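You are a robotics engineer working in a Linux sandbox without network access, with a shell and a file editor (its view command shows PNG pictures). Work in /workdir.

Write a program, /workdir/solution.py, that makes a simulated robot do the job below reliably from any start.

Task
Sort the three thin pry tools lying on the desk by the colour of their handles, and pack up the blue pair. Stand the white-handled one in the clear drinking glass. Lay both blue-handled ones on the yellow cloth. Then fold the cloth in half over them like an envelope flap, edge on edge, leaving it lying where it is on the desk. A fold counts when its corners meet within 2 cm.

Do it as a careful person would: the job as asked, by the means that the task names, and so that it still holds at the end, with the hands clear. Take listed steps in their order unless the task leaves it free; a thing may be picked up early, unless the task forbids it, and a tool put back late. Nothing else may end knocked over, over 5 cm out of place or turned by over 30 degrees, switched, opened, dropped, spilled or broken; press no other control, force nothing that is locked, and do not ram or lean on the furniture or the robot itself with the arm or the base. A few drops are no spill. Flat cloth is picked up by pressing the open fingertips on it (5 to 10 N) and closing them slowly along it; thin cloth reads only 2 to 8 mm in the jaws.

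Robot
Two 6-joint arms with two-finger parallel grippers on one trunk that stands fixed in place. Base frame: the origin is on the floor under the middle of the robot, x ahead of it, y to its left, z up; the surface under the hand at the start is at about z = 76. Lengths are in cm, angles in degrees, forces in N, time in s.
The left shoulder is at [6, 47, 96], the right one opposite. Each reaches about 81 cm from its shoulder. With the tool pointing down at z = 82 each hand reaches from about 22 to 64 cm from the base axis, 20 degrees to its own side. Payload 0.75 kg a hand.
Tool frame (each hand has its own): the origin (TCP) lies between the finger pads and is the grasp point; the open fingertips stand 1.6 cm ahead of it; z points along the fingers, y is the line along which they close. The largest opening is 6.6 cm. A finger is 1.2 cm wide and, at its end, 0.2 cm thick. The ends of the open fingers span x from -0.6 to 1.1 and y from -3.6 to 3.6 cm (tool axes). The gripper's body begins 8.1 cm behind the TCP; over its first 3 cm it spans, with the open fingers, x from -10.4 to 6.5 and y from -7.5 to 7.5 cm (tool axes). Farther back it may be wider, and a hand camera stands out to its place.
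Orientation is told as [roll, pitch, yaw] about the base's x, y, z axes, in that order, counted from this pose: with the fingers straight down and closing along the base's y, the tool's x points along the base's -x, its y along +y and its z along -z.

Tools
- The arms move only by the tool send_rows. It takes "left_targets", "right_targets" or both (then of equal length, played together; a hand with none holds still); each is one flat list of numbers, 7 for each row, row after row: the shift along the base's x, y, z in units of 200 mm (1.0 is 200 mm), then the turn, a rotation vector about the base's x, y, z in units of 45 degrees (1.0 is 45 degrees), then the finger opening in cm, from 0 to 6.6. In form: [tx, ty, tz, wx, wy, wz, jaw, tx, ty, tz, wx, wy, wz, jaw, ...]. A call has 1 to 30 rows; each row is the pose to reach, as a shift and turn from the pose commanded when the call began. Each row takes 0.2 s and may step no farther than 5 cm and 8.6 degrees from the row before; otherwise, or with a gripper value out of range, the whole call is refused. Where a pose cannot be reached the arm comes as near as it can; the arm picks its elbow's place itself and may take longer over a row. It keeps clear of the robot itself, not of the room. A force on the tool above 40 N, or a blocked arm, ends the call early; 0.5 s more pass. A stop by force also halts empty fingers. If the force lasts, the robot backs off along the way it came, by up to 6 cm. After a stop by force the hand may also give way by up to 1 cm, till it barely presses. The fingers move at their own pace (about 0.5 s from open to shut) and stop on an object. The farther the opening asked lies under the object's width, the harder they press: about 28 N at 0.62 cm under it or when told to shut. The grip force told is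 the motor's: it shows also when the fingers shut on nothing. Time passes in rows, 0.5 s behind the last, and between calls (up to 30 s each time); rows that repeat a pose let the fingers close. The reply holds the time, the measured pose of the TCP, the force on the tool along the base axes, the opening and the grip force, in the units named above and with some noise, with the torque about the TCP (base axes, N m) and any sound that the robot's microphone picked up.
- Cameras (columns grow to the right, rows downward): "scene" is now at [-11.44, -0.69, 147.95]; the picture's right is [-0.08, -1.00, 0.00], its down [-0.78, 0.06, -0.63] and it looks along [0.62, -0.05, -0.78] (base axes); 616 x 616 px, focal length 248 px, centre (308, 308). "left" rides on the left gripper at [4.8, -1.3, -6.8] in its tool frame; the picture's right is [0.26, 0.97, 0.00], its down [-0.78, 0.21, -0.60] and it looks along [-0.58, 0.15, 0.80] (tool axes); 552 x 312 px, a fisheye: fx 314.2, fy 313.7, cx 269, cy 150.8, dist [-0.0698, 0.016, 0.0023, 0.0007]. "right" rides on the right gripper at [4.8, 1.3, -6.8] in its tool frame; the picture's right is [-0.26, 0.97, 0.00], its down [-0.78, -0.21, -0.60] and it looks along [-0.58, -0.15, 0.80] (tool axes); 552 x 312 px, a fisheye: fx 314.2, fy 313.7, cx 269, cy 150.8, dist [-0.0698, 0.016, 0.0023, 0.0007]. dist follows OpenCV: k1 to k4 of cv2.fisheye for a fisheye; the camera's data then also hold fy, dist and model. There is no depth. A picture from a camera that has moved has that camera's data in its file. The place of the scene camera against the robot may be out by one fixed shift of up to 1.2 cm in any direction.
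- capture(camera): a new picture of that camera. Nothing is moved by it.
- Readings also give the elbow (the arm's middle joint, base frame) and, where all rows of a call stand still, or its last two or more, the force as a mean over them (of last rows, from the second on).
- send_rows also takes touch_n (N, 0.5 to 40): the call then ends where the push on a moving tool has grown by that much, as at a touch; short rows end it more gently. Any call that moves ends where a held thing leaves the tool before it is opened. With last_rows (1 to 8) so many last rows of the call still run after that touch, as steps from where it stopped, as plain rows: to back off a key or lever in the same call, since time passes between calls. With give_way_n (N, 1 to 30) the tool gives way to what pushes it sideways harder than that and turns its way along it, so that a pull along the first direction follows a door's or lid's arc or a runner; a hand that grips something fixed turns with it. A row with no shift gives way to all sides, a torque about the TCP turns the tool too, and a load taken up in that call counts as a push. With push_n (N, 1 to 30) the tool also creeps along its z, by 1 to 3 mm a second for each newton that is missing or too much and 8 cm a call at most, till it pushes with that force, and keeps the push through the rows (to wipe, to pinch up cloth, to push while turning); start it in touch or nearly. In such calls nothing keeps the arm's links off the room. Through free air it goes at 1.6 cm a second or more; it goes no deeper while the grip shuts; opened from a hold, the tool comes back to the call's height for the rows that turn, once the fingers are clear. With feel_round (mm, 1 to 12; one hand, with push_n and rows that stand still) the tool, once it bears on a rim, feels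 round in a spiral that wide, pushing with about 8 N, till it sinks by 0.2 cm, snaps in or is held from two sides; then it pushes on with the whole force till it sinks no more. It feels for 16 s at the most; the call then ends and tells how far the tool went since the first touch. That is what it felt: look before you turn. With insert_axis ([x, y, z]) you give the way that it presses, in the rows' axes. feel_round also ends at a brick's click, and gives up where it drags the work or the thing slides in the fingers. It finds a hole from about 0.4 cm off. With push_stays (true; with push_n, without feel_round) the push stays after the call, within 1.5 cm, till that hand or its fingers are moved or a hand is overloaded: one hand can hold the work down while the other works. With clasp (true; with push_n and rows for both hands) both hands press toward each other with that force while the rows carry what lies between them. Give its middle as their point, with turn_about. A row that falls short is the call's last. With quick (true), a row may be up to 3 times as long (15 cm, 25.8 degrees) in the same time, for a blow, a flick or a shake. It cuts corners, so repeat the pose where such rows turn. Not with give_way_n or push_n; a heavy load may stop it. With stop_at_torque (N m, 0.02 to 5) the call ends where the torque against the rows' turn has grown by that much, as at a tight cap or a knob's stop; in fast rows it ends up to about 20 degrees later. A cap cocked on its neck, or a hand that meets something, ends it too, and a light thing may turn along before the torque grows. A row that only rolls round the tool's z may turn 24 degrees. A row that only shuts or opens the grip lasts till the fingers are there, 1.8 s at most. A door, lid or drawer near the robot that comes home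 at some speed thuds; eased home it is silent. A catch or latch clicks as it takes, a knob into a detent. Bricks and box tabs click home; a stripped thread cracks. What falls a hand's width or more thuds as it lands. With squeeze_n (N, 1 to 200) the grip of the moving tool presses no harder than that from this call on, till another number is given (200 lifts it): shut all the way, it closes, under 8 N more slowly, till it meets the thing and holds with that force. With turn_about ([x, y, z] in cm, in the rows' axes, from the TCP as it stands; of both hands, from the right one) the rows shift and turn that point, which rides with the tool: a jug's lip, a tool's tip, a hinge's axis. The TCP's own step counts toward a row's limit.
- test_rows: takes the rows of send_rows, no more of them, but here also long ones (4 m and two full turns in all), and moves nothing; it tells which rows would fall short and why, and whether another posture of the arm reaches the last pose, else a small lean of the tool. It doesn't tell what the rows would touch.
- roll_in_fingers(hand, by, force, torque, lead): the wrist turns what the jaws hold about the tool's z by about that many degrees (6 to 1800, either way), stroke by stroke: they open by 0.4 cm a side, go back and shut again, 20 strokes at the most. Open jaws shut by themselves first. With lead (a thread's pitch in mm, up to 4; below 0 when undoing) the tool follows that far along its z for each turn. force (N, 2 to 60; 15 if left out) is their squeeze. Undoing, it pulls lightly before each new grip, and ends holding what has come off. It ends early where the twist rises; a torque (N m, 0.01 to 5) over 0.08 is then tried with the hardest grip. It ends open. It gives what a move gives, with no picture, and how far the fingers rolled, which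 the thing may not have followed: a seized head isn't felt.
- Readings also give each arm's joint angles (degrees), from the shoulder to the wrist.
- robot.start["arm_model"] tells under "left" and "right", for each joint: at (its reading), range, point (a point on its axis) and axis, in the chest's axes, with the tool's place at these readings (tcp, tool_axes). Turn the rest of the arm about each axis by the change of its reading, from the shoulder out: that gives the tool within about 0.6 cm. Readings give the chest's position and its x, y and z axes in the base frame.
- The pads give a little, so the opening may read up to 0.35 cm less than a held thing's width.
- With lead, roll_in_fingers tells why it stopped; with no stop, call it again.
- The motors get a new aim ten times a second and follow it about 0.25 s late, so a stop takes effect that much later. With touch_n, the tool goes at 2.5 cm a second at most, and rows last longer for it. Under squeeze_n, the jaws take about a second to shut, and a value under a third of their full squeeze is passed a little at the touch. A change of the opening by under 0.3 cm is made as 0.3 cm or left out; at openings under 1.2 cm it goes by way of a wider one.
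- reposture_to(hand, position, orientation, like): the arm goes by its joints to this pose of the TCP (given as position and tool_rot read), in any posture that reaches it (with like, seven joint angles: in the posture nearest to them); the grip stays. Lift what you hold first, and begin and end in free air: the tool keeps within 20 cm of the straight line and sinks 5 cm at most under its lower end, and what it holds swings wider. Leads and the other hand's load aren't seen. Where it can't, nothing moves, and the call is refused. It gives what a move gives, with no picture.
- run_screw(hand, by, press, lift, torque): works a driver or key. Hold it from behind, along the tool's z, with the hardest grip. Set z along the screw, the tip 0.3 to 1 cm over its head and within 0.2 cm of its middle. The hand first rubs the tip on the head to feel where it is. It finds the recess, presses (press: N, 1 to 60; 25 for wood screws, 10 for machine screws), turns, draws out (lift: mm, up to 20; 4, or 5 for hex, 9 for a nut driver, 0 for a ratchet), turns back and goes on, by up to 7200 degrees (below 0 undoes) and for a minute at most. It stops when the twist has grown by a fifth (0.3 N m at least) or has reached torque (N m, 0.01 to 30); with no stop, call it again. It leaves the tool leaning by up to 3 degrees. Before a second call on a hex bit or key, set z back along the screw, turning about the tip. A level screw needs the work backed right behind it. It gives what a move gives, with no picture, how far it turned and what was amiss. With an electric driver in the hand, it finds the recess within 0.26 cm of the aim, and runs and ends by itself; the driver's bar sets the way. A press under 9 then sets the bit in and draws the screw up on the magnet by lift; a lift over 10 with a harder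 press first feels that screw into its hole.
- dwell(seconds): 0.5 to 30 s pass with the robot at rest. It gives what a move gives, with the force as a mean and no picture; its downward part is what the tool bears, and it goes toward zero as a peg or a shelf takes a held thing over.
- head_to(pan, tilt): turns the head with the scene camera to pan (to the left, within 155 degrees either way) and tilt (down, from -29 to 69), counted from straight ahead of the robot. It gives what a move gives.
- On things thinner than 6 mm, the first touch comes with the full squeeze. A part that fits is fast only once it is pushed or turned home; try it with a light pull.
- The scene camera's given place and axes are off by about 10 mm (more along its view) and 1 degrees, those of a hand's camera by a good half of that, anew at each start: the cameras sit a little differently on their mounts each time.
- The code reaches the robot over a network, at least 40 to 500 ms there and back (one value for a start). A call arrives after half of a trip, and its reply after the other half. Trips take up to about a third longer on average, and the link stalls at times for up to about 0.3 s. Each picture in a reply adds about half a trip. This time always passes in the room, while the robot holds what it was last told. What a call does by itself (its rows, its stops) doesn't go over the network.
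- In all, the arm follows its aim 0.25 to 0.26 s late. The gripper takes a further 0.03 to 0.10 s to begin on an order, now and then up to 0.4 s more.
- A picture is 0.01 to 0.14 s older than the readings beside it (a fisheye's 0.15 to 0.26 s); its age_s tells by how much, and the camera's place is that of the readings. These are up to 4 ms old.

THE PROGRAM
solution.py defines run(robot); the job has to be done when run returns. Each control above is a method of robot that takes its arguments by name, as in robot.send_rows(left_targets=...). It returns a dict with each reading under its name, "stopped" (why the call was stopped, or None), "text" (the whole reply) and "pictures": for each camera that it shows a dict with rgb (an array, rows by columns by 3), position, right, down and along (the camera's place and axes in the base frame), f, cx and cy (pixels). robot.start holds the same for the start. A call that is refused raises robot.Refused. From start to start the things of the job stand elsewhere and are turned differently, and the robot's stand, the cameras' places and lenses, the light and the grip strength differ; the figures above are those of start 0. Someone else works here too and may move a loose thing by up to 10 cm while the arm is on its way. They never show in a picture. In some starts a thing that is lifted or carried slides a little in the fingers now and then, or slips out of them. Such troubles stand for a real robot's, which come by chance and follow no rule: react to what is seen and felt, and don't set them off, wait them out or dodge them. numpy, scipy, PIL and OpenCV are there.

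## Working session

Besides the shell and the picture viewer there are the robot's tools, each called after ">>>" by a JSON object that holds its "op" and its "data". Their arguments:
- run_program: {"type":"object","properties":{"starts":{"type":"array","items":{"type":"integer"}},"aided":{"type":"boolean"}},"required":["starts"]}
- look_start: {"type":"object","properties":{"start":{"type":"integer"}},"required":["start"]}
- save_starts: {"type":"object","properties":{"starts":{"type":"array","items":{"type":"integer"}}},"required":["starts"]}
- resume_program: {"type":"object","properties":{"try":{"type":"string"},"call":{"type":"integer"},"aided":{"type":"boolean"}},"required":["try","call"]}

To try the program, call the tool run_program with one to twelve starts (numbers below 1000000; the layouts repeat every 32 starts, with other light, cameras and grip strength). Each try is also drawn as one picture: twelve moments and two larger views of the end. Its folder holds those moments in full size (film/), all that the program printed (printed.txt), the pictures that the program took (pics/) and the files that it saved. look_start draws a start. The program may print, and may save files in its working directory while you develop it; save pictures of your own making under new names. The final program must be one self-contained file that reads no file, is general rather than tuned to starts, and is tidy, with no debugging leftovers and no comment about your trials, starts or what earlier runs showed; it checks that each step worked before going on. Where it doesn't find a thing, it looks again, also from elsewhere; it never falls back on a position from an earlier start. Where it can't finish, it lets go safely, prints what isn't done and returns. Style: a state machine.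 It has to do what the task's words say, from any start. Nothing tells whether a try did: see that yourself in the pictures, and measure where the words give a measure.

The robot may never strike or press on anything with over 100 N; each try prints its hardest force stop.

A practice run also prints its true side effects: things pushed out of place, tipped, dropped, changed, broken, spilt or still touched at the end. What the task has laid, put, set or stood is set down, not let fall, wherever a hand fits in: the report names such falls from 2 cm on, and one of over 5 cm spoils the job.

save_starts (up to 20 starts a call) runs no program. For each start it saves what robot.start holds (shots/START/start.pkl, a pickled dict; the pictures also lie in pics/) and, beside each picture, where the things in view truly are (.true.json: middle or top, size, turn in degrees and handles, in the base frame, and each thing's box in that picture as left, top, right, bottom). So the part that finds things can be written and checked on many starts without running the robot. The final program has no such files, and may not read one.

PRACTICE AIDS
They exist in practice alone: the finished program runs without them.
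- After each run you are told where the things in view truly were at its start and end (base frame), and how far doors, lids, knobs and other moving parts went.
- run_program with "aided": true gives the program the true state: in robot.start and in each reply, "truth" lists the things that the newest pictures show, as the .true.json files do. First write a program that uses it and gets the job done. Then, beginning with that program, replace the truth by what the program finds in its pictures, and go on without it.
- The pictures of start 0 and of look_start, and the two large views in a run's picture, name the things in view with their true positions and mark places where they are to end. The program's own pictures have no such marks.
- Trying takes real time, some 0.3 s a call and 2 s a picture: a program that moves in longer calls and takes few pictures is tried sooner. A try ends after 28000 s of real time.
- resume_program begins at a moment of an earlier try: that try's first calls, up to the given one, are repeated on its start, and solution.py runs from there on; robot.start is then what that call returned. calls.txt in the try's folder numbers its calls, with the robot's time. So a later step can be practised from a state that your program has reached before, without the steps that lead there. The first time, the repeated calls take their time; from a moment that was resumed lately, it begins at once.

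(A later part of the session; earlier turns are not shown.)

```bash
cd /workdir; cat dev/t.py
```

```text
# ---------------------------------------------------------------- the job

DESK = 76.0
CLOTH_TOP = DESK + 0.4
SKIM, LOW, CLEAR, HIGH = DESK + np.array([4.3, 6.0, 17.0, 24.0])    # heights to travel at
GRIP_FROM_BUTT = {"white": 2.7, "blue": 4.2}
PACKING_DEPTHS = (9.5, 6.5)                                 # of the blue tools, from the cloth's near edge
PINCH_JAW, PINCH_GAP, PINCH_FORCE = 3.5, 0.7, 7.0           # the outer finger starts just beyond the tip
PAD_OFFSET = 0.25                                           # of the finger pads from the TCP
LEFT, RIGHT = 1, -1
SEARCH = ((2, 4), (2, 14), (12, 4), (2, -6), (-4, 4), (12, 16), (12, -10), (0, 24), (2, -20), (20, 4))


class Swing(NamedTuple):
    """The way of a held corner. Its tip lies beyond the fingers, so they stop short of and inside their target."""
    peak: float         # height of the arch
    lift: float         # extra height on the way down
    short: float
    inside: float
    turn: float         # of the hand, outward
    bow: float = 0.0    # of the arch toward a corner that has landed, which keeps the edge between them slack
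    veer: float = 0.0   # of the way down, to the same end


BOTH_CORNERS = Swing(peak=13.0, lift=1.5, short=2.05, inside=1.55, turn=33.0)
FIRST_CORNER = Swing(peak=16.0, lift=4.5, short=2.7, inside=-0.3, turn=33.0)
SECOND_CORNER = Swing(peak=14.0, lift=3.5, short=1.4, inside=1.8, turn=38.0, bow=9.5, veer=38.0)


class Cloth:
    """The spread cloth. Its near edge stays; its far edge is folded over onto that."""

    def __init__(self, corners):
        edges = np.roll(corners, 1, axis=0) - corners
        self.size = np.linalg.norm(edges, axis=1).mean()
        self.middle = corners.mean(axis=0)
        self.ahead = bearing(self.middle - min(corners + edges / 2, key=length))

    def vector(self, far, left):
        return far * heading(self.ahead) + left * heading(self.ahead + 90.0)

    def point(self, depth, left):
        return self.middle + self.vector(depth - self.size / 2, left)

    def place(self, point):
        """A point's depth behind the near edge and its distance to the left of the middle."""
        offset = point - self.point(0.0, 0.0)
        return offset @ heading(self.ahead), offset @ heading(self.ahead + 90.0)

    def near_corner(self, side):
        return self.point(0.0, side * self.size / 2)

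    def far_corner(self, side):
        return self.point(self.size, side * self.size / 2)

    def will_cover(self, tool):
        ends = [self.place(tool.point(along)) for along in (0.0, TOOL_LENGTH)]
        return all(1.5 < depth < self.size / 2 - 1.5 and abs(left) < self.size / 2 - 1.0 for depth, left in ends)


class Grip:
    """A hand's hold on a far corner of the cloth."""

    def __init__(self, side, corner, diagonal):
        self.side, self.corner, self.diagonal = side, corner, diagonal
        self.target = None      # the near corner that it goes to
        self.yaw_ahead = None   # the hand's yaw with the outer finger on the far side
        self.askew = 0.0        # between the jaws and the corner's diagonal
        self.inset = 0.0        # of the fingers along the far edge, to keep clear of things beside the cloth
        self.lean = 0.0         # of the hand as it pinched; a leaning hand leaves a shorter tip

    def before_target(self, cloth, swing, distance):
        """Where the fingers are to be when the corner has that distance left to go."""
        short = swing.short - 0.055 * self.lean - 0.025 * abs(self.askew)
        distance = max(distance - short, 0.0)
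        return (self.target + cloth.vector(short, -self.side * (swing.inside + self.inset))
                + distance * heading(bearing(self.corner - self.target) - self.side * swing.veer))


class Job:
    """A state machine: each state is a method that returns the next one."""

    def __init__(self, robot):
        self.robot = robot
        self.rig = Rig(robot)
        self.todo = ["stand the white tool in the glass", "lay both blue tools on the cloth", "fold the cloth"]
        self.arm = None             # the arm that handles the tools
        self.cloth = None
        self.scene_turn = np.eye(3)
        self.tool_spot = None       # where the tools lay at first
        self.last_seen = {}         # where a tool of each colour was last seen or held
        self.picked_at = None       # the pose in which the held tool was taken
        self.glass = None
        self.leans_toward = None
        self.packed = []
        self.landed = []            # the sides whose far corner has been folded over
        self.grips = {}             # by arm
        self.after_setback = {
            **dict.fromkeys((self.raise_white, self.stand_white, self.check_white), self.pick_white),
            self.lay_blue: self.check_blue,
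            **dict.fromkeys((self.pinch_corners, self.lift_corners, self.carry_flap, self.land_flap,
                             self.release_flap, self.check_fold), self.check_cloth)}

    @property
    def swing(self):
        return BOTH_CORNERS if len(self.grips) == 2 else SECOND_CORNER if self.landed else FIRST_CORNER

    def run(self):
        state, setbacks = self.look_round, {}
        while state:
            try:
                state = state()
            except (Setback, self.robot.Refused) as trouble:
                print(f"{state.__name__}: {trouble}")
                setbacks[state] = setbacks.get(state, 0) + 1
                state = self.recover(state) if setbacks[state] < 6 else None
        self.finish()

    # ------------------------------------------------------------ states

    def look_round(self):
        """Finds the cloth, checks the cameras by it and chooses the arm for the tools."""
        self.park()
        scene = self.see_cloth()
        self.note_tool_spot(scene)
        self.arm = min(self.rig.arms, key=lambda arm: length(self.tool_spot - arm.shoulder[XY]))
        for arm in sorted(self.rig.arms, key=lambda arm: arm is self.arm):
            self.check_camera(arm)
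            if arm is not self.arm:
                self.park()
        self.align_scene_camera(scene)
        return self.find_glass

    def find_glass(self):
        for view, point in self.views_round():
            glass, share = glass_rim(view, point + self.cloth.vector(8.0, 0.0), 16.0, DESK)
            if share > 0.45 and self.cloth.place(glass)[0] < self.cloth.size and self.see_glass(glass, 24.0, 26.0):
                return self.stand_white if self.arm.holding else self.pick_white
        raise Setback("the glass is not to be seen")

    def pick_white(self):
        if self.pick("white"):
            return self.raise_white
        if self.leans_toward is None:
            raise Setback("no white tool is to be seen")
        return self.check_white     # it has been over the glass and may have slipped into it

    def raise_white(self):
        """Climbs with the tool past the glass and away from the desk's edge, so that the desk stays under it."""
        arm, cloth = self.arm, self.cloth
        inward = max(cloth.size / 2 - 2.0 - cloth.place(arm.aim[XY])[0], 0.0)
        away = np.sign(cloth.place(arm.aim[XY])[1] - cloth.place(self.tool_spot)[1])    # from the other tools
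        for aside in away * np.arange(0.0, 13.0, 2.0):
            beside = arm.drawn_in(changed(arm.aim, xy=arm.aim[XY] + cloth.vector(0.0, aside)))
            top = arm.drawn_in(changed(beside, xy=beside[XY] + cloth.vector(inward, 0.0), z=CLEAR))
            if self.clears_glass(glide(beside, top, 1.0)) and self.clears_glass(glide(arm.aim, beside, 1.0), 0.5):
                self.rig.move(arm, beside, top)
                break
        return self.stand_white

    def stand_white(self):
        """Tips the hand until the tool hangs blade down, and sets it on the bottom of the glass."""
        arm, rig = self.arm, self.rig
        if not self.see_glass(self.glass, 20.0, 18.0):
            return self.find_glass
        standing, path = self.way_into_glass()
        rig.play({arm: path})
        self.leans_toward = bearing(standing[LEAN])
        rig.steer({arm: standing[XYZ] + [0.0, 0.0, GLASS_HEIGHT + 0.5]}, 1.0, 0.3)
        try:
            rig.steer({arm: standing[XYZ] + [0.0, 0.0, 1.6]}, 0.8, 0.3)
            rig.steer({arm: standing[XYZ]}, 0.35, give=0.7)
        except Blocked:
            if arm.at[Z] > standing[Z] + 3.5:
                raise
            rig.ease(arm)   # the tool hangs lower than it was taken, and is on the bottom already
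        self.expect_held()
        rig.grip([arm], [1.3, 1.6, 2.0, 2.5, 3.5, 3.5])
        back = arm.aim[XYZ] - 4.0 * axes_of(arm.aim)[:, 2]
        rig.move(arm, arm.drawn_in(changed(arm.aim, xy=back[XY], z=back[Z] + 3.0)), step=1.5)
        rig.move(arm, arm.drawn_in(changed(arm.aim, z=HIGH, lean=arm.aim[LEAN] / 2, jaw=OPEN)))
        return self.check_white

    def check_white(self):
        """The tool has to show in the glass; where it shows only faintly, it must not be on the desk either."""
        shows = 0.0
        for distance in (24.0, 19.0, 29.0):
            view = self.see_glass(self.glass, distance, 24.0)
            shows = max(shows, bar_across_rim(view, self.glass, self.leans_toward, DESK) if view else 0.0)
            if shows > 1.1:
                break
        if shows < 0.75 or shows <= 1.1 and self.find_tool("white"):
            raise Setback("the white tool is not to be seen in the glass")
        self.todo.pop(0)
        return self.pick_blue

    def pick_blue(self):
        if not self.pick("blue"):
            raise Setback("no loose blue tool is to be seen")
        return self.lay_blue

    def lay_blue(self):
        """Sets the tool down along the near edge, on the half of the cloth that stays."""
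        arm, rig, cloth = self.arm, self.rig, self.cloth
        taken = [cloth.place(tool.middle)[0] for tool in self.packed]
        laid = self.packing_pose(max(PACKING_DEPTHS, key=lambda depth: min((abs(depth - other) for other in taken),
                                                                           default=depth)))
        path = rig.route(arm, changed(laid, z=SKIM), SKIM)
        if not self.clears_glass(path):
            path = rig.route(arm, changed(laid, z=SKIM), CLEAR)
        rig.play({arm: path})
        below = Plan(rig.look(arm), laid[XY], 3.5, CLOTH_TOP, 0.1)
        if yellow(below.rgb[below.seen & ~finger(below.rgb) & (blueness(below.rgb) < 0.1)]).mean() < 0.5:
            self.park()
            self.see_cloth()
            raise Setback("the cloth is not under the tool")
        rig.steer({arm: laid[XYZ] + [0.0, 0.0, 1.2]}, 1.0, 0.3)
        rig.steer({arm: laid[XYZ]}, 0.4)
        self.expect_held()
        rig.grip([arm], [1.3, 1.6, 2.0, 2.0])
        rig.shift(arm, (0.0, 0.0, 6.0), 1.5)
        return self.check_blue

    def check_blue(self):
        arm = self.arm
        laid = self.packing_pose(np.mean(PACKING_DEPTHS))
        spot = laid[XY] + heading(laid[YAW])
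        view = self.rig.look_from(arm, arm.viewpoint(np.r_[spot, CLOTH_TOP], 25.0, laid[YAW], 30.0), LOW)
        self.packed = [tool for tool in blue_tools(view, spot, 18.0, CLOTH_TOP, 0.1) if self.cloth.will_cover(tool)]
        if len(self.packed) < 2:
            return self.pick_blue
        self.todo.pop(0)
        return self.check_cloth

    def check_cloth(self):
        """Sees how far the fold has got and chooses the corners to take: both, where both arms reach."""
        left, right = self.rig.arms
        self.grips = {}
        self.park()
        scene = self.see_scene()
        corners = find_cloth(scene, DESK)
        nearer = min(left, right, key=lambda arm: length(self.cloth.middle - arm.shoulder[XY]))
        if corners is not None and is_square(corners):
            self.cloth = cloth = Cloth(corners)
            self.landed = []
            self.grips = {arm: Grip(side, cloth.far_corner(side), cloth.ahead + 45.0 * side)
                          for arm, side in ((left, LEFT), (right, RIGHT))}
            if any(self.pinch_pose(arm, grip) is None for arm, grip in self.grips.items()):
                self.grips = {nearer: self.grips[nearer]}
                self.grips[nearer].inset = 0.7
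            return self.pinch_corners
        cloth = self.cloth
        tip = trailing_corner(scene, cloth.middle, cloth.ahead, cloth.size, DESK)
        if tip is None or len(self.landed) == 2:
            return self.check_fold
        side = -self.landed[0] if self.landed else np.sign(cloth.place(tip)[1])
        self.grips = {nearer: Grip(side, tip, cloth.ahead)}
        return self.pinch_corners

    def pinch_corners(self):
        for arm, grip in self.grips.items():
            self.pinch(arm, grip)
        return self.lift_corners

    def lift_corners(self):
        """A hand that had to turn away from the glass goes higher and inward, to get its knuckles past the rim."""
        goals = {}
        for arm, grip in self.grips.items():
            more = 0.1 * abs(grip.askew)
            back, inward = 0.8 + 0.25 * more, 0.4 * more
            goals[arm] = np.r_[arm.at[XY] - self.cloth.vector(back, grip.side * inward), DESK + 3.5 + more]
        self.rig.steer(goals, 1.0, 0.9)
        self.expect_corners()
        return self.carry_flap

    def carry_flap(self):
        """Carries the held corners over in an arch, turning the hands so that the cloth hangs untwisted."""
        cloth, swing = self.cloth, self.swing
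        arches = {}
        for arm, grip in self.grips.items():
            grip.target = cloth.near_corner(grip.side)
            end = pose(grip.before_target(cloth, swing, 8.0), DESK + min(8.0 + swing.lift, swing.peak - 0.7),
                       grip.yaw_ahead - grip.side * swing.turn, cloth.vector(3.0, 0.0))
            tilt = 1.2 * grip.side * grip.askew + 0.8 * grip.lean     # sets a corner that was taken askew straight
            end[LEAN] += min(tilt, 32.0) * heading(end[YAW])
            while arm.stretch(end) > REACH - 1.0 and length(end[LEAN]) < 30.0:
                end[LEAN] += heading(bearing(end[XY] - arm.shoulder[XY]))
            top = min(DESK + swing.peak, end[Z] + length(end[XY] - arm.at[XY]) / 2)
            arches[arm] = arch(arm.at, end, top, swing.bow * heading(cloth.ahead - 120.0 * grip.side))
        self.rig.play(arches)
        self.expect_corners()
        return self.land_flap

    def land_flap(self):
        """Draws the held corners down to the near corners, watching where those lie."""
        rig, cloth, grips, swing = self.rig, self.cloth, self.grips, self.swing
        seen = set()
        for distance, height in ((5.0, 5.0 + swing.lift), (swing.short + 0.8, 2.4 + 0.6 * swing.lift), (0.0, 2.3)):
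            for arm, grip in grips.items():
                outward = cloth.ahead + 135.0 * grip.side
                found = cloth_corner(rig.look(arm), grip.target, outward, CLOTH_TOP, by_finger=False)
                if found and length(found[0] - grip.target) < (2.0 if arm in seen else 5.0):
< truncated lines 305-358 >
...           if shift is not None:
                    arm.camera_shift = shift
                    return

    def note_tool_spot(self, scene):
        cloth = self.cloth
        blue = [tool.middle for tool in blue_tools(scene, cloth.middle, 45.0, DESK, 0.15)]
        self.tool_spot = min(blue, key=lambda middle: length(middle - cloth.middle),
                             default=cloth.point(7.0, cloth.size / 2 + 8.0))

    def align_scene_camera(self, scene):
        """Corrects the scene camera by a corner of the cloth that the hand sees from close by."""
        cloth = self.cloth
        side = np.sign(cloth.place(self.tool_spot)[1])
        supposed = cloth.near_corner(side)
        corner, _ = self.see_corner(self.arm, supposed, cloth.ahead + 135.0 * side, cloth.ahead)
        rays = [scene.axes @ (np.r_[point, CLOTH_TOP] - scene.origin) for point in (corner, supposed)]
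        turn = Rotation.from_rotvec(np.cross(*rays) / np.prod([length(ray) for ray in rays])).as_matrix()
        self.scene_turn, scene.axes = turn @ self.scene_turn, turn @ scene.axes
        self.cloth = Cloth(find_cloth(scene, DESK))
        self.note_tool_spot(scene)

    def see_corner(self, arm, near, outward, yaw):
        """Looks at a corner of the cloth from close by; where that fails, searches from higher up."""
        def look(spot, distance, off_fingers, half):
            q = arm.viewpoint(np.r_[spot, CLOTH_TOP], distance, yaw, off_fingers)
            return cloth_corner(self.rig.look_from(arm, q, CLEAR), spot, outward, CLOTH_TOP, half)

        found = look(near, 21.0, 26.0, 7.0)
        for aside in (0.0, 5.0, -5.0):
            if not found:
                rough = look(near + aside * heading(yaw + 90.0), 29.0, 32.0, 13.0)
                found = rough and (look(rough[0], 21.0, 24.0, 7.0) or rough)
        if not found:
            raise Setback("a corner of the cloth is not to be seen")
        return found

    def views_round(self, first=None):
        """Looks from above at a likely spot, then at the tools' place and its surroundings."""
        arm = self.arm
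        spots = [self.tool_spot + self.cloth.vector(*offset) for offset in SEARCH]
        for spot in spots if first is None else [first, *spots]:
            q = arm.viewpoint(np.r_[spot, DESK], 31.0, self.cloth.ahead, 23.0, 0.0 if arm.holding else OPEN)
            if arm.stretch(q) < REACH:
                yield self.rig.look_from(arm, q, CLEAR), spot

    def see_glass(self, near, distance, off_fingers):
        """Looks down into the glass until it is where the hand looks; returns that view, or None."""
        arm = self.arm
        for _ in range(4):
            yaw = bearing(near - arm.shoulder[XY])
            rim = np.r_[near, DESK + GLASS_HEIGHT]
            q = arm.viewpoint(rim, distance, yaw, off_fingers, 0.0 if arm.holding else OPEN)
            view = self.rig.look_from(arm, q, CLEAR)
            glass, share = glass_rim(view, near, 11.0, DESK)
            if share < 0.55 or self.cloth.place(glass)[0] > self.cloth.size + 2.0:
                return None
            if length(glass - near) < 2.0:
                self.glass = glass
                return view
            near = glass
        return None

    def loose_tools(self, view, colour, near, half, least_score):
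        """The tools of that colour that are not yet where they belong, the likeliest first."""
        if colour == "white":
            tools = white_tools(view, near, half, DESK)
        else:
            tools = [tool for tool in blue_tools(view, near, half, DESK, 0.1) if not self.cloth.will_cover(tool)]
            tools.sort(key=lambda tool: length(tool.middle - near))
        return [tool for tool in tools if tool.score > least_score and length(tool.middle - self.tool_spot) < 36.0
                and not behind_glass(view, tool.middle, self.glass, DESK)]

    def find_tool(self, colour):
        """Searches for a loose tool and makes sure of it from straight above, where its blade shows best."""
        arm = self.arm
        for view, spot in self.views_round(self.last_seen.pop(colour, None)):
            for rough in self.loose_tools(view, colour, spot, 22.0, 0.45)[:2]:
                radial = bearing(rough.middle - arm.shoulder[XY])
                yaw = min(rough.yaw, rough.yaw + 180.0, key=lambda yaw: abs(wrap(yaw - radial)))
                above = self.rig.look_from(arm, arm.viewpoint(np.r_[rough.middle, DESK], 23.0, yaw, 33.0), CLEAR)
                for tool in self.loose_tools(above, colour, rough.middle, 14.0, 0.6):
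                    return tool
        return None

    # ------------------------------------------------------------ handling

    def park(self):
        for arm in self.rig.arms:
            spot = arm.shoulder[XY] + 30.0 * heading(-30.0 * np.sign(arm.shoulder[1]))
            with contextlib.suppress(OutOfReach):
                if arm.stretch(arm.aim) > REACH + 2.0:
                    self.rig.bend(arm)
                self.rig.travel(arm, pose(spot, HIGH + 3.0, 0.0, jaw=0.0 if arm.holding else OPEN), HIGH)

    def pick(self, colour):
        """Finds a tool, comes down on its handle while watching that it stays, and lifts it. False: none is seen."""
        arm, rig = self.arm, self.rig
        tool = self.find_tool(colour)
        if tool is None:
            return False
        self.last_seen[colour] = tool.middle
        q = self.grasp_pose(tool.point(GRIP_FROM_BUTT[colour]), tool.yaw)
        rig.move(arm, arm.drawn_in(changed(q, z=arm.aim[Z])), changed(q, z=LOW), step=2.0)
        for height, allowed in ((4.2, 2.8), (2.0, 0.8)):
            handle = tool.point(GRIP_FROM_BUTT[colour])
            if height < 3.0:
                rig.move(arm, changed(arm.aim, yaw=arm.aim[YAW] + wrap(tool.yaw - arm.at[YAW])))
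            rig.steer({arm: np.r_[handle, DESK + height]}, 1.0, 0.3)
            same = [seen for seen in self.loose_tools(rig.look(arm), colour, tool.middle, 10.0, 0.5)
                    if length(seen.middle - tool.middle) < allowed and abs(wrap(seen.yaw - tool.yaw)) < 10.0]
            if not same:
                raise Setback(f"the {colour} tool is not where it was")
            tool = same[0]
        rig.grip([arm], [2.2])
        rig.press(arm, np.r_[tool.point(GRIP_FROM_BUTT[colour]), DESK], 3.5)
        self.picked_at = changed(arm.aim, xy=arm.at[XY], z=arm.at[Z])
        rig.ease(arm)
        rig.grip([arm], [1.7, 1.2, 0.0, 0.0, 0.0, 0.0])
        self.expect_held()
        rig.shift(arm, (0.0, 0.0, 4.0), 1.0)
        self.expect_held()
        del self.last_seen[colour]
        return True

    def grasp_pose(self, handle, yaw):
        """Fingers astride a handle, leaning along it as far as it takes to be in reach and clear of the glass."""
        def room(q):
            points = tcp_of(q) + HAND_OUTLINE @ axes_of(q).T
            beside = np.linalg.norm(points[:, XY] - self.glass, axis=1) - GLASS_RADIUS
            return min(np.maximum(beside, points[:, Z] - DESK - GLASS_HEIGHT).min(), 1.7)

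        poses = [pose(handle, DESK, yaw, lean * heading(yaw), 4.0) for lean in (*range(0, 37, 6), -6, -12, -18)]
        poses = [q for q in poses if self.arm.stretch(q) < REACH - 1.5]
        if not poses:
            raise Setback("the tool is out of reach")
        return self.arm.unwound(max(poses, key=room))

    @property
    def grasp_lean(self):
        return self.picked_at[LEAN] @ heading(self.picked_at[YAW])

    def clears_glass(self, path, margin=2.0):
        """Whether a tool that is carried level along the path keeps over the glass or beside it."""
        return all(length(q[XY] + along * heading(q[YAW]) - self.glass) > GLASS_RADIUS + margin
                   for q in path if q[Z] < CLEAR - 3.0 for along in (0.0, 3.5, 7.0, 10.0))

    def expect_held(self):
        if not 0.3 < self.arm.gap < 1.6:
            raise Setback("the tool is not in the fingers")

    def expect_corners(self):
        if not all(arm.holding for arm in self.grips):
            raise Setback("a corner of the cloth is not in the fingers")

    def packing_pose(self, depth):
        """The pose that lays the held tool at that depth of the cloth, as near its middle as the arm reaches."""
        arm, cloth = self.arm, self.cloth
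        side = np.sign(cloth.place(arm.shoulder[XY])[1])
        yaw = cloth.ahead - 90.0 * side
        for left in side * np.arange(2.5, 10.0, 0.5):
            q = pose(cloth.point(depth, left), self.picked_at[Z] + 0.7, yaw, self.grasp_lean * heading(yaw), 0.0)
            if arm.stretch(q) < REACH - 1.0:
                break
        return q

    def way_into_glass(self):
        """The pose in which the held tool stands in the glass, and a path to a point above that."""
        arm = self.arm
        tip = np.r_[(TOOL_LENGTH - GRIP_FROM_BUTT["white"]) * heading(self.picked_at[YAW]), TOOL_RADIUS]
        tip = axes_of(self.picked_at).T @ tip
        for toward in self.cloth.ahead + np.array([90.0, 75.0, 60.0, 45.0, 30.0, 15.0, 0.0, -30.0, -60.0, -90.0]):
            standing = pose((0.0, 0.0), 0.0, toward + 180.0, (68.0 - self.grasp_lean) * heading(toward), 0.0)
            foot = np.r_[self.glass - 1.2 * heading(toward), DESK + GLASS_FLOOR + 0.3]
            standing[XYZ] = foot - axes_of(standing) @ tip
            standing = arm.unwound(standing)
            above = changed(standing, z=standing[Z] + GLASS_HEIGHT + 3.0)
            path = self.rig.route(arm, above, above[Z])
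            if arm.stretch(standing) < REACH - 2.0 and self.rig.can_follow(arm, path + glide(above, standing)):
                return standing, path
        raise Setback("the hand cannot get to the glass")

    def pinch_pose(self, arm, grip):
        """Fingers astride a corner, about along its diagonal, in reach and clear of the glass; or None."""
        for turn in sorted(np.arange(-36.0, 37.0, 4.0), key=abs):
            outward = grip.diagonal + turn
            yaw = min(outward + 90.0, outward - 90.0,
                      key=lambda yaw: abs(wrap(yaw - bearing(grip.corner - arm.shoulder[XY]))))
            spot = grip.corner + (PINCH_GAP - PINCH_JAW / 2) * heading(outward) + PAD_OFFSET * heading(yaw)
            poses = (pose(spot, CLOTH_TOP, yaw, lean * heading(yaw), PINCH_JAW) for lean in range(28))
            q = next((q for q in poses if arm.stretch(q) < REACH - 0.5), None)
            if q is not None and length((tcp_of(q) + axes_of(q) @ arm.eye)[XY] - self.glass) > GLASS_RADIUS + 2.3:
                return arm.unwound(q)
        return None

    def pinch(self, arm, grip):
        """Slides a far corner against the outer finger, so that its tip rises into the jaws."""
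        rig = self.rig
        grip.corner, points = self.see_corner(arm, grip.corner, grip.diagonal, bearing(grip.corner - arm.shoulder[XY]))
        if len(self.grips) == 1 and abs(wrap(points - grip.diagonal)) > 12.0:
            grip.diagonal = points
        q = self.pinch_pose(arm, grip)
        if q is None:
            raise Setback("a far corner of the cloth is out of reach")
        rig.move(arm, *(arm.drawn_in(changed(q, z=z, jaw=2.6)) for z in (arm.aim[Z], LOW + 1.0)), step=2.0)
        offset = q[XY] - grip.corner
        while True:
            try:
                self.come_down_on(arm, grip, offset + grip.inset * self.cloth.vector(0.35, -grip.side))
                break
            except Blocked:
                rig.move(arm, changed(arm.aim, z=arm.aim[Z] + 3.0, jaw=2.6), step=1.0)
                grip.inset += 0.7
                if grip.inset > 2.5:
                    raise
        rig.grip([arm], [*np.arange(PINCH_JAW - 0.4, 1.1, -0.4), 0.0, 0.0, 0.0, 0.0])
        if not arm.holding:
            raise Setback("the fingers missed the cloth")
        outward = q[YAW] + 90.0 * np.sign(wrap(grip.diagonal - q[YAW]))
        grip.yaw_ahead = q[YAW] + wrap(self.cloth.ahead - outward)
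        grip.askew = wrap(outward - grip.diagonal)
        grip.lean = length(q[LEAN])

    def come_down_on(self, arm, grip, offset):
        """Brings the open fingertips to bear at an offset from the corner, looking at it on the way."""
        rig = self.rig
        for height in (3.4, 1.6):
            rig.steer({arm: np.r_[grip.corner + offset, CLOTH_TOP + height]}, 1.0 if height > 3.0 else 0.6, 0.25)
            found = cloth_corner(rig.look(arm), grip.corner, grip.diagonal, CLOTH_TOP, 3.5)
            if found:
                grip.corner = found[0]
            rig.steer({arm: np.r_[grip.corner + offset, CLOTH_TOP + height]}, 0.6)
        rig.grip([arm], [PINCH_JAW])
        rig.press(arm, np.r_[grip.corner + offset, CLOTH_TOP], PINCH_FORCE)

    # ------------------------------------------------------------ setbacks

    def recover(self, state):
        """Gets the hands clear after a setback and tells where to go on."""
        try:
            if state in (self.carry_flap, self.land_flap):
                empty = [arm for arm in self.grips if not arm.holding]
                if len(empty) < len(self.grips):
                    for arm in empty:
                        del self.grips[arm]
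                        self.rig.grip([arm], [3.0])
                        self.rise(arm)
                    return state
            if state in (self.raise_white, self.stand_white, self.lay_blue, self.find_glass) and self.arm.holding:
                self.rise(self.arm)
                return state
            self.let_go()
        except (Setback, self.robot.Refused) as trouble:
            print(f"recovering: {trouble}")
        return self.after_setback.get(state, state)

    def rise(self, arm):
        if arm.at[Z] < CLEAR:
            self.rig.move(arm, arm.drawn_in(changed(arm.aim, z=arm.aim[Z] + CLEAR - arm.at[Z])), step=1.5)

    def let_go(self):
        for arm in self.rig.arms:
            if arm.aim[JAW] == 0.0:
                self.rig.grip([arm], [1.3, 2.0, 3.0, 3.0])
            self.rise(arm)

    def finish(self):
        try:
            if self.arm and self.arm.holding and not self.grips:
                self.rig.travel(self.arm, changed(self.picked_at, z=LOW, jaw=0.0), CLEAR)
                self.rig.steer({self.arm: self.picked_at[XYZ] + [0.0, 0.0, 0.4]})
            self.let_go()
            self.park()
        except (Setback, self.robot.Refused) as trouble:
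            print(f"parking: {trouble}")
        print("Not done: " + "; ".join(self.todo) if self.todo else "Done.")


def arch(start, end, top, bow, rows=34):
    """Poses from start to end along an arch whose top has the given height and whose middle is bowed sideways."""
    rise, fall = max(top - start[Z], 0.1), max(top - end[Z], 0.1)
    middle = rise ** (2 / 3) / (rise ** (2 / 3) + fall ** (2 / 3))
    steps = np.linspace(0.0, 1.0, rows + 1)[1:]
    return [changed(q, xy=q[XY] + np.sin(np.pi * u) * bow, z=top - rise * abs(u / middle - 1.0) ** 1.5, jaw=0.0)
            for u, q in zip(steps, start + np.outer(steps, end - start))]


def run(robot):
    Job(robot).run()
```

```bash
cd /workdir; sed -n 298,362p dev/t.py
```

```text
        rig, cloth, grips, swing = self.rig, self.cloth, self.grips, self.swing
        seen = set()
        for distance, height in ((5.0, 5.0 + swing.lift), (swing.short + 0.8, 2.4 + 0.6 * swing.lift), (0.0, 2.3)):
            for arm, grip in grips.items():
                outward = cloth.ahead + 135.0 * grip.side
                found = cloth_corner(rig.look(arm), grip.target, outward, CLOTH_TOP, by_finger=False)
                if found and length(found[0] - grip.target) < (2.0 if arm in seen else 5.0):
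                    grip.target = found[0]
                    seen.add(arm)
            rig.steer({arm: np.r_[grip.before_target(cloth, swing, distance), DESK + height]
                       for arm, grip in grips.items()}, 0.7)
        self.expect_corners()
        return self.release_flap

    def release_flap(self):
        rig, grips = self.rig, self.grips
        rig.grip(grips, [0.6, 1.2, 1.8, 2.4, 3.0, 3.0])
        self.landed += [grip.side for grip in grips.values()]
        rig.play({arm: glide(arm.aim, arm.drawn_in(changed(arm.aim, z=arm.aim[Z] + 8.0)), 1.0) for arm in grips})
        return self.check_cloth

    def check_fold(self):
        if not self.landed:
            self.see_cloth()
            raise Setback("the cloth is not as it was")
        if len(self.landed) == 2 and is_folded(self.see_scene(), self.cloth.size, DESK):
            self.todo.pop(0)
        return None

    # ------------------------------------------------------------ looking

    def see_scene(self):
        return View(self.robot.capture(camera="scene")["pictures"]["scene"], turn=self.scene_turn)

    def see_cloth(self):
        """Turns the head to the spread cloth and notes where it lies."""
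        for pan in (None, 0.0, -40.0, 40.0, -80.0, 80.0):
            if pan is not None:
                self.robot.head_to(pan=pan, tilt=50.0)
            scene = self.see_scene()
            corners = find_cloth(scene, DESK)
            if corners is None:
                continue
            sight = np.r_[corners.mean(axis=0), DESK] - scene.origin
            if sight @ scene.axes[2] < 0.998 * length(sight):
                self.robot.head_to(pan=bearing(sight), tilt=bearing([length(sight[XY]), -sight[Z]]))
                scene = self.see_scene()
                corners = find_cloth(scene, DESK)
            if corners is not None:
                self.cloth = Cloth(corners)
                return scene
        raise Setback("the cloth is not to be seen")

    def check_camera(self, arm):
        """Measures where a hand's camera sits, with the fingertips against the bright cloth."""
        yaw = bearing(self.cloth.middle - arm.shoulder[XY])
        for back, height in ((6.0, LOW + 1.0), (9.0, LOW), (4.0, LOW - 2.0)):
            hover = arm.drawn_in(pose(self.cloth.middle - back * heading(yaw), height, yaw))
            if length(hover[XY] - self.cloth.middle) < self.cloth.size / 2 - 3.0:
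                shift = camera_shift(self.rig.look_from(arm, hover, CLEAR), arm)
                if shift is not None:
                    arm.camera_shift = shift
                    return

    def note_tool_spot(self, scene):
```

```bash
cd /workdir; cat dev/m.py
```

```text
"""Stands the white pry tool in the glass, lays the two blue ones on the cloth and folds the cloth over them.

Lengths are in cm, angles in degrees, forces in N, all in the robot's base frame.
"""
import contextlib
from typing import NamedTuple

import cv2
import numpy as np
from scipy import ndimage, optimize
from scipy.spatial.transform import Rotation


# ---------------------------------------------------------------- geometry

DOWN = np.diag([-1.0, 1.0, -1.0])       # tool axes with the fingers straight down
FINGERTIP = np.array([0.0, 0.0, 1.6])   # between the fingertips, in the tool frame
HAND_LENGTH = 21.6                      # from the wrist to the fingertips
REACH = 58.0                            # from the shoulder to the wrist, arm not stretched
OPEN = 6.6
HAND_OUTLINE = np.array([(x, sign * y, z) for sign in (-1, 1) for x, y, z in (      # in the tool frame
    (-10.4, 2.2, -8.1), (-6.0, 2.2, -8.1), (0.0, 7.5, -8.1), (0.0, 4.5, -6.0), (0.0, 3.0, -2.0), (6.5, 1.5, -5.8))])

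# A pose is one vector: fingertips x, y, z; yaw; lean of the fingers toward x and y; jaw.
XY, XYZ, Z, YAW, LEAN, JAW = slice(0, 2), slice(0, 3), 2, 3, slice(4, 6), 6


def heading(degrees):
    return np.array([np.cos(np.radians(degrees)), np.sin(np.radians(degrees))])


def bearing(vector):
    return np.degrees(np.arctan2(vector[1], vector[0]))


def wrap(degrees):
    return (degrees + 180.0) % 360.0 - 180.0


def length(vector):
    return float(np.linalg.norm(vector))


def pose(xy, z, yaw, lean=(0.0, 0.0), jaw=OPEN):
    return np.array([xy[0], xy[1], z, yaw, lean[0], lean[1], jaw], float)


def changed(q, xy=None, z=None, yaw=None, lean=None, jaw=None):
    q = q.copy()
    for part, value in ((XY, xy), (Z, z), (YAW, yaw), (LEAN, lean), (JAW, jaw)):
        if value is not None:
            q[part] = value
    return q


def leaning(lean):
    return Rotation.from_rotvec([lean[1], -lean[0], 0.0], degrees=True).as_matrix()


def axes_of(q):
    return leaning(q[LEAN]) @ Rotation.from_euler("z", q[YAW], degrees=True).as_matrix() @ DOWN


def tcp_of(q):
    return q[XYZ] - axes_of(q) @ FINGERTIP


def turn_between(a, b):
    return Rotation.from_matrix(axes_of(b) @ axes_of(a).T).as_rotvec(degrees=True)


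def glide(a, b, step=3.0, turn=7.0):
    """Evenly spaced poses after a, up to b."""
    rows = max(length(tcp_of(b) - tcp_of(a)) / step,
               (abs(b[YAW] - a[YAW]) + length(b[LEAN] - a[LEAN])) / turn, 1.0)
    return list(np.linspace(a, b, int(np.ceil(rows)) + 1)[1:])


# ---------------------------------------------------------------- arms

class Setback(Exception):
    """A step did not work; the job goes on from a new look."""


class OutOfReach(Setback):
    """An arm stopped short of a pose."""


class Blocked(Setback):
    """A hand met something on its way down."""


class Arm:
    def __init__(self, side, start):
        self.side = side
        self.shoulder = (np.array(start["chest position"])
                         + np.array(start["chest axes"]).T @ start["arm_model"][side]["point"][1])
        self.camera_shift = np.zeros(3)
        self.aim = pose((0.0, 0.0), 0.0, 0.0)
        self.read(start)
        self.aim = changed(self.at, jaw=min(self.gap, OPEN))
        self.eye = self.axes.T @ (np.array(start["pictures"][side]["position"]) - self.tcp)

    def read(self, reply):
        side = self.side
        self.tcp = np.array(reply[side + "_position"], float)
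        self.axes = Rotation.from_euler("xyz", reply[side + "_tool_rot"], degrees=True).as_matrix() @ DOWN
        self.gap = reply[side + "_finger_gap"]
        self.force = np.array(reply.get(side + "_mean force", reply[side + "_ft_force"]), float)
        fingers = self.axes[:, 2]
        lean = np.degrees(np.arccos(np.clip(-fingers[2], -1, 1))) * heading(bearing(fingers))
        yaw = bearing((leaning(lean).T @ self.axes @ DOWN)[:, 0])
        tip = self.tcp + self.axes @ FINGERTIP
        self.at = pose(tip, tip[2], self.aim[YAW] + wrap(yaw - self.aim[YAW]), lean, self.aim[JAW])

    @property
    def lag(self):
        return self.at[XYZ] - self.aim[XYZ]

    @property
    def holding(self):
        return self.aim[JAW] == 0.0 and self.gap > 0.03

    def wrist(self, q):
        return q[XYZ] - HAND_LENGTH * axes_of(q)[:, 2]

    def stretch(self, q):
        return length(self.wrist(q) - self.shoulder)

    def drawn_in(self, q):
        """The pose, moved toward the shoulder as far as it takes to be in reach."""
        offset = self.wrist(q) - self.shoulder
        room = np.sqrt(max(REACH ** 2 - offset[Z] ** 2, 0.0))
        return changed(q, xy=q[XY] - max(length(offset[XY]) - room, 0.0) * heading(bearing(offset)))

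    def twist(self, q):
        """How far the pose turns the hand from the middle of the wrist's range."""
        return wrap(q[YAW] - bearing(self.wrist(q) - self.shoulder))

    def unwound(self, q):
        """The same pose with its yaw counted the way the wrist can get there."""
        return changed(q, yaw=bearing(self.wrist(q) - self.shoulder) + self.twist(q))

    def viewpoint(self, point, distance, yaw, off_fingers=27.0, jaw=OPEN):
        """The steepest pose in reach whose camera sees the point so many degrees off the fingers' axis."""
        ray = np.array([-np.sin(np.radians(off_fingers)), -self.eye[1] / 10.0, np.cos(np.radians(off_fingers))])
        for slant in range(16, 52, 3):
            q = pose((0.0, 0.0), 0.0, yaw, (slant - off_fingers) * heading(yaw), jaw)
            q[XYZ] = point - axes_of(q) @ (self.eye - FINGERTIP + distance * ray)
            if self.stretch(q) < REACH - 1.0:
                break
        return self.unwound(q)

    def rows(self, path):
        origin = tcp_of(self.aim)
        return [float(v) for q in path
                for v in (*(tcp_of(q) - origin) / 20.0, *turn_between(self.aim, q) / 45.0, q[JAW])]


class Rig:
    """Moves the arms and keeps track of what they were last told."""

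    def __init__(self, robot):
        self.robot = robot
        self.arms = [Arm(side, robot.start) for side in ("left", "right")]

    def read(self, reply):
        for arm in self.arms:
            arm.read(reply)

    def can_follow(self, arm, path):
        picks = np.unique(np.linspace(0, len(path) - 1, 30).round().astype(int))
        try:
            reply = self.robot.test_rows(**{arm.side + "_targets": arm.rows([path[i] for i in picks])})
        except self.robot.Refused:
            return False
        return "fall short" not in reply["text"]

    def play(self, paths):
        """Plays one list of poses for each arm, all together."""
        count = max(len(path) for path in paths.values())
        paths = {arm: path + path[-1:] * (count - len(path)) for arm, path in paths.items()}
        for first in range(0, count, 30):
            parts = {arm: path[first:first + 30] for arm, path in paths.items()}
            reply = self.robot.send_rows(**{arm.side + "_targets": arm.rows(part) for arm, part in parts.items()})
            for arm, part in parts.items():
                arm.aim = part[-1].copy()
            self.read(reply)
            shortfall = next((key for key in reply if "out of reach" in key), None)
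            if reply["stopped"] or shortfall:
                for arm in parts:
                    arm.aim = arm.at.copy()
                raise Setback(reply["stopped"]) if reply["stopped"] else OutOfReach(shortfall)

    def move(self, arm, *poses, step=3.0, rest=0):
        path = [arm.aim]
        for q in poses:
            path += glide(path[-1], q, step)
        self.play({arm: path[1:] + path[-1:] * rest})

    def shift(self, arm, by, step=3.0, rest=0):
        q = arm.aim.copy()
        q[XYZ] += by
        self.move(arm, q, step=step, rest=rest)

    def route(self, arm, q, height):
        """Up to the height, across, and down to the pose."""
        q = arm.unwound(q)
        above = [arm.drawn_in(changed(end, z=height)) if end[Z] < height else end for end in (arm.aim, q)]
        path = [arm.aim]
        for stop in (*above, q):
            if length(stop - path[-1]) > 1e-6:
                path += glide(path[-1], stop)
        return path[1:] or [q]

    def travel(self, arm, q, height):
        self.play({arm: self.route(arm, q, height)})

    def bend(self, arm):
        """Curls the hand of a straight arm toward the shoulder, so that the elbow gives the right way."""
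        inward = heading(bearing(arm.shoulder - arm.wrist(arm.aim)))
        for _ in range(5):
            curled = changed(arm.aim, lean=arm.aim[LEAN] + 6.0 * inward)
            curled[XYZ] += arm.wrist(arm.aim) - arm.wrist(curled)
            with contextlib.suppress(OutOfReach):
                self.move(arm, curled)
        self.shift(arm, (*6.0 * inward, 0.0))

    def steer(self, goals, step=0.6, within=0.2, give=4.5):
        """Brings each arm's fingertips to its point in short moves that make up for the lag as it changes.

        An arm that is held back by more than the give stays where it is.
        """
        lags = {arm: arm.lag for arm in goals}
        moves = max((length(goal - arm.at[XYZ]) for arm, goal in goals.items()), default=0.0) / step + 8
        for _ in range(int(moves)):
            paths = {}
            for arm, goal in goals.items():
                error = goal - arm.at[XYZ]
                if length(error) > within and length(arm.lag - lags[arm]) < give:
                    q = arm.aim.copy()
                    q[XY] += error[XY] * step / max(length(error[XY]), step)
                    q[Z] += np.clip(error[Z], -step, step)
                    paths[arm] = [q]
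            if not paths:
                return
            self.play(paths)
            if any(arm.force[2] > 17.0 for arm in paths):
                raise Blocked("something is under the hand")

    def press(self, arm, spot, force):
        """Lowers the fingertips onto a spot in small steps until they bear on it."""
        top, first_force = arm.at[Z], arm.force[2]
        free_force, free_lag, least_force = first_force, arm.lag[Z], np.inf
        for _ in range(26):
            high = arm.at[Z] > spot[Z] + 0.9
            sideways = np.clip(spot[XY] - arm.at[XY], -0.2, 0.2) * high
            self.shift(arm, (*sideways, -0.25), rest=2)
            least_force = min(least_force, arm.force[2])
            if arm.at[Z] > spot[Z] + 0.9 and arm.force[2] - least_force > 5.0:
                raise Blocked("something is under the fingers")
            if high or top - arm.at[Z] < 0.25:
                free_force, free_lag = arm.force[2], arm.lag[Z]
            elif arm.lag[Z] - free_lag < 0.08:
                free_force, free_lag = min(arm.force[2], free_force + 1.0), arm.lag[Z]
            elif arm.force[2] - free_force > force - 1.5:
                return
            if arm.force[2] - first_force > 25.0 or arm.at[Z] < spot[Z] - 1.5:
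                break
        raise Setback("no touch at the height of the desk")

    def ease(self, arm):
        """Takes the load off fingertips that bear on something."""
        touch = arm.at[Z]
        self.shift(arm, (0.0, 0.0, 0.3), rest=1)
        for _ in range(24):
            if arm.at[Z] > touch + 0.025:
                return
            self.shift(arm, (0.0, 0.0, 0.12), rest=1)

    def grip(self, arms, jaws):
        """Goes through finger openings without moving the hands, taking up again where a call ends early."""
        for first in range(len(jaws)):
            try:
                return self.play({arm: [changed(arm.aim, jaw=jaw) for jaw in jaws[first:]] for arm in arms})
            except Setback:
                if first == len(jaws) - 1:
                    raise

    def look(self, arm):
        self.play({arm: [arm.aim]})
        return View(self.robot.capture(camera=arm.side)["pictures"][arm.side], arm.axes @ arm.camera_shift)

    def look_from(self, arm, q, height):
        """Takes a picture from the pose, or from as near to it as the arm gets."""
        with contextlib.suppress(OutOfReach):
            self.travel(arm, arm.drawn_in(q), height)
        return self.look(arm)
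```

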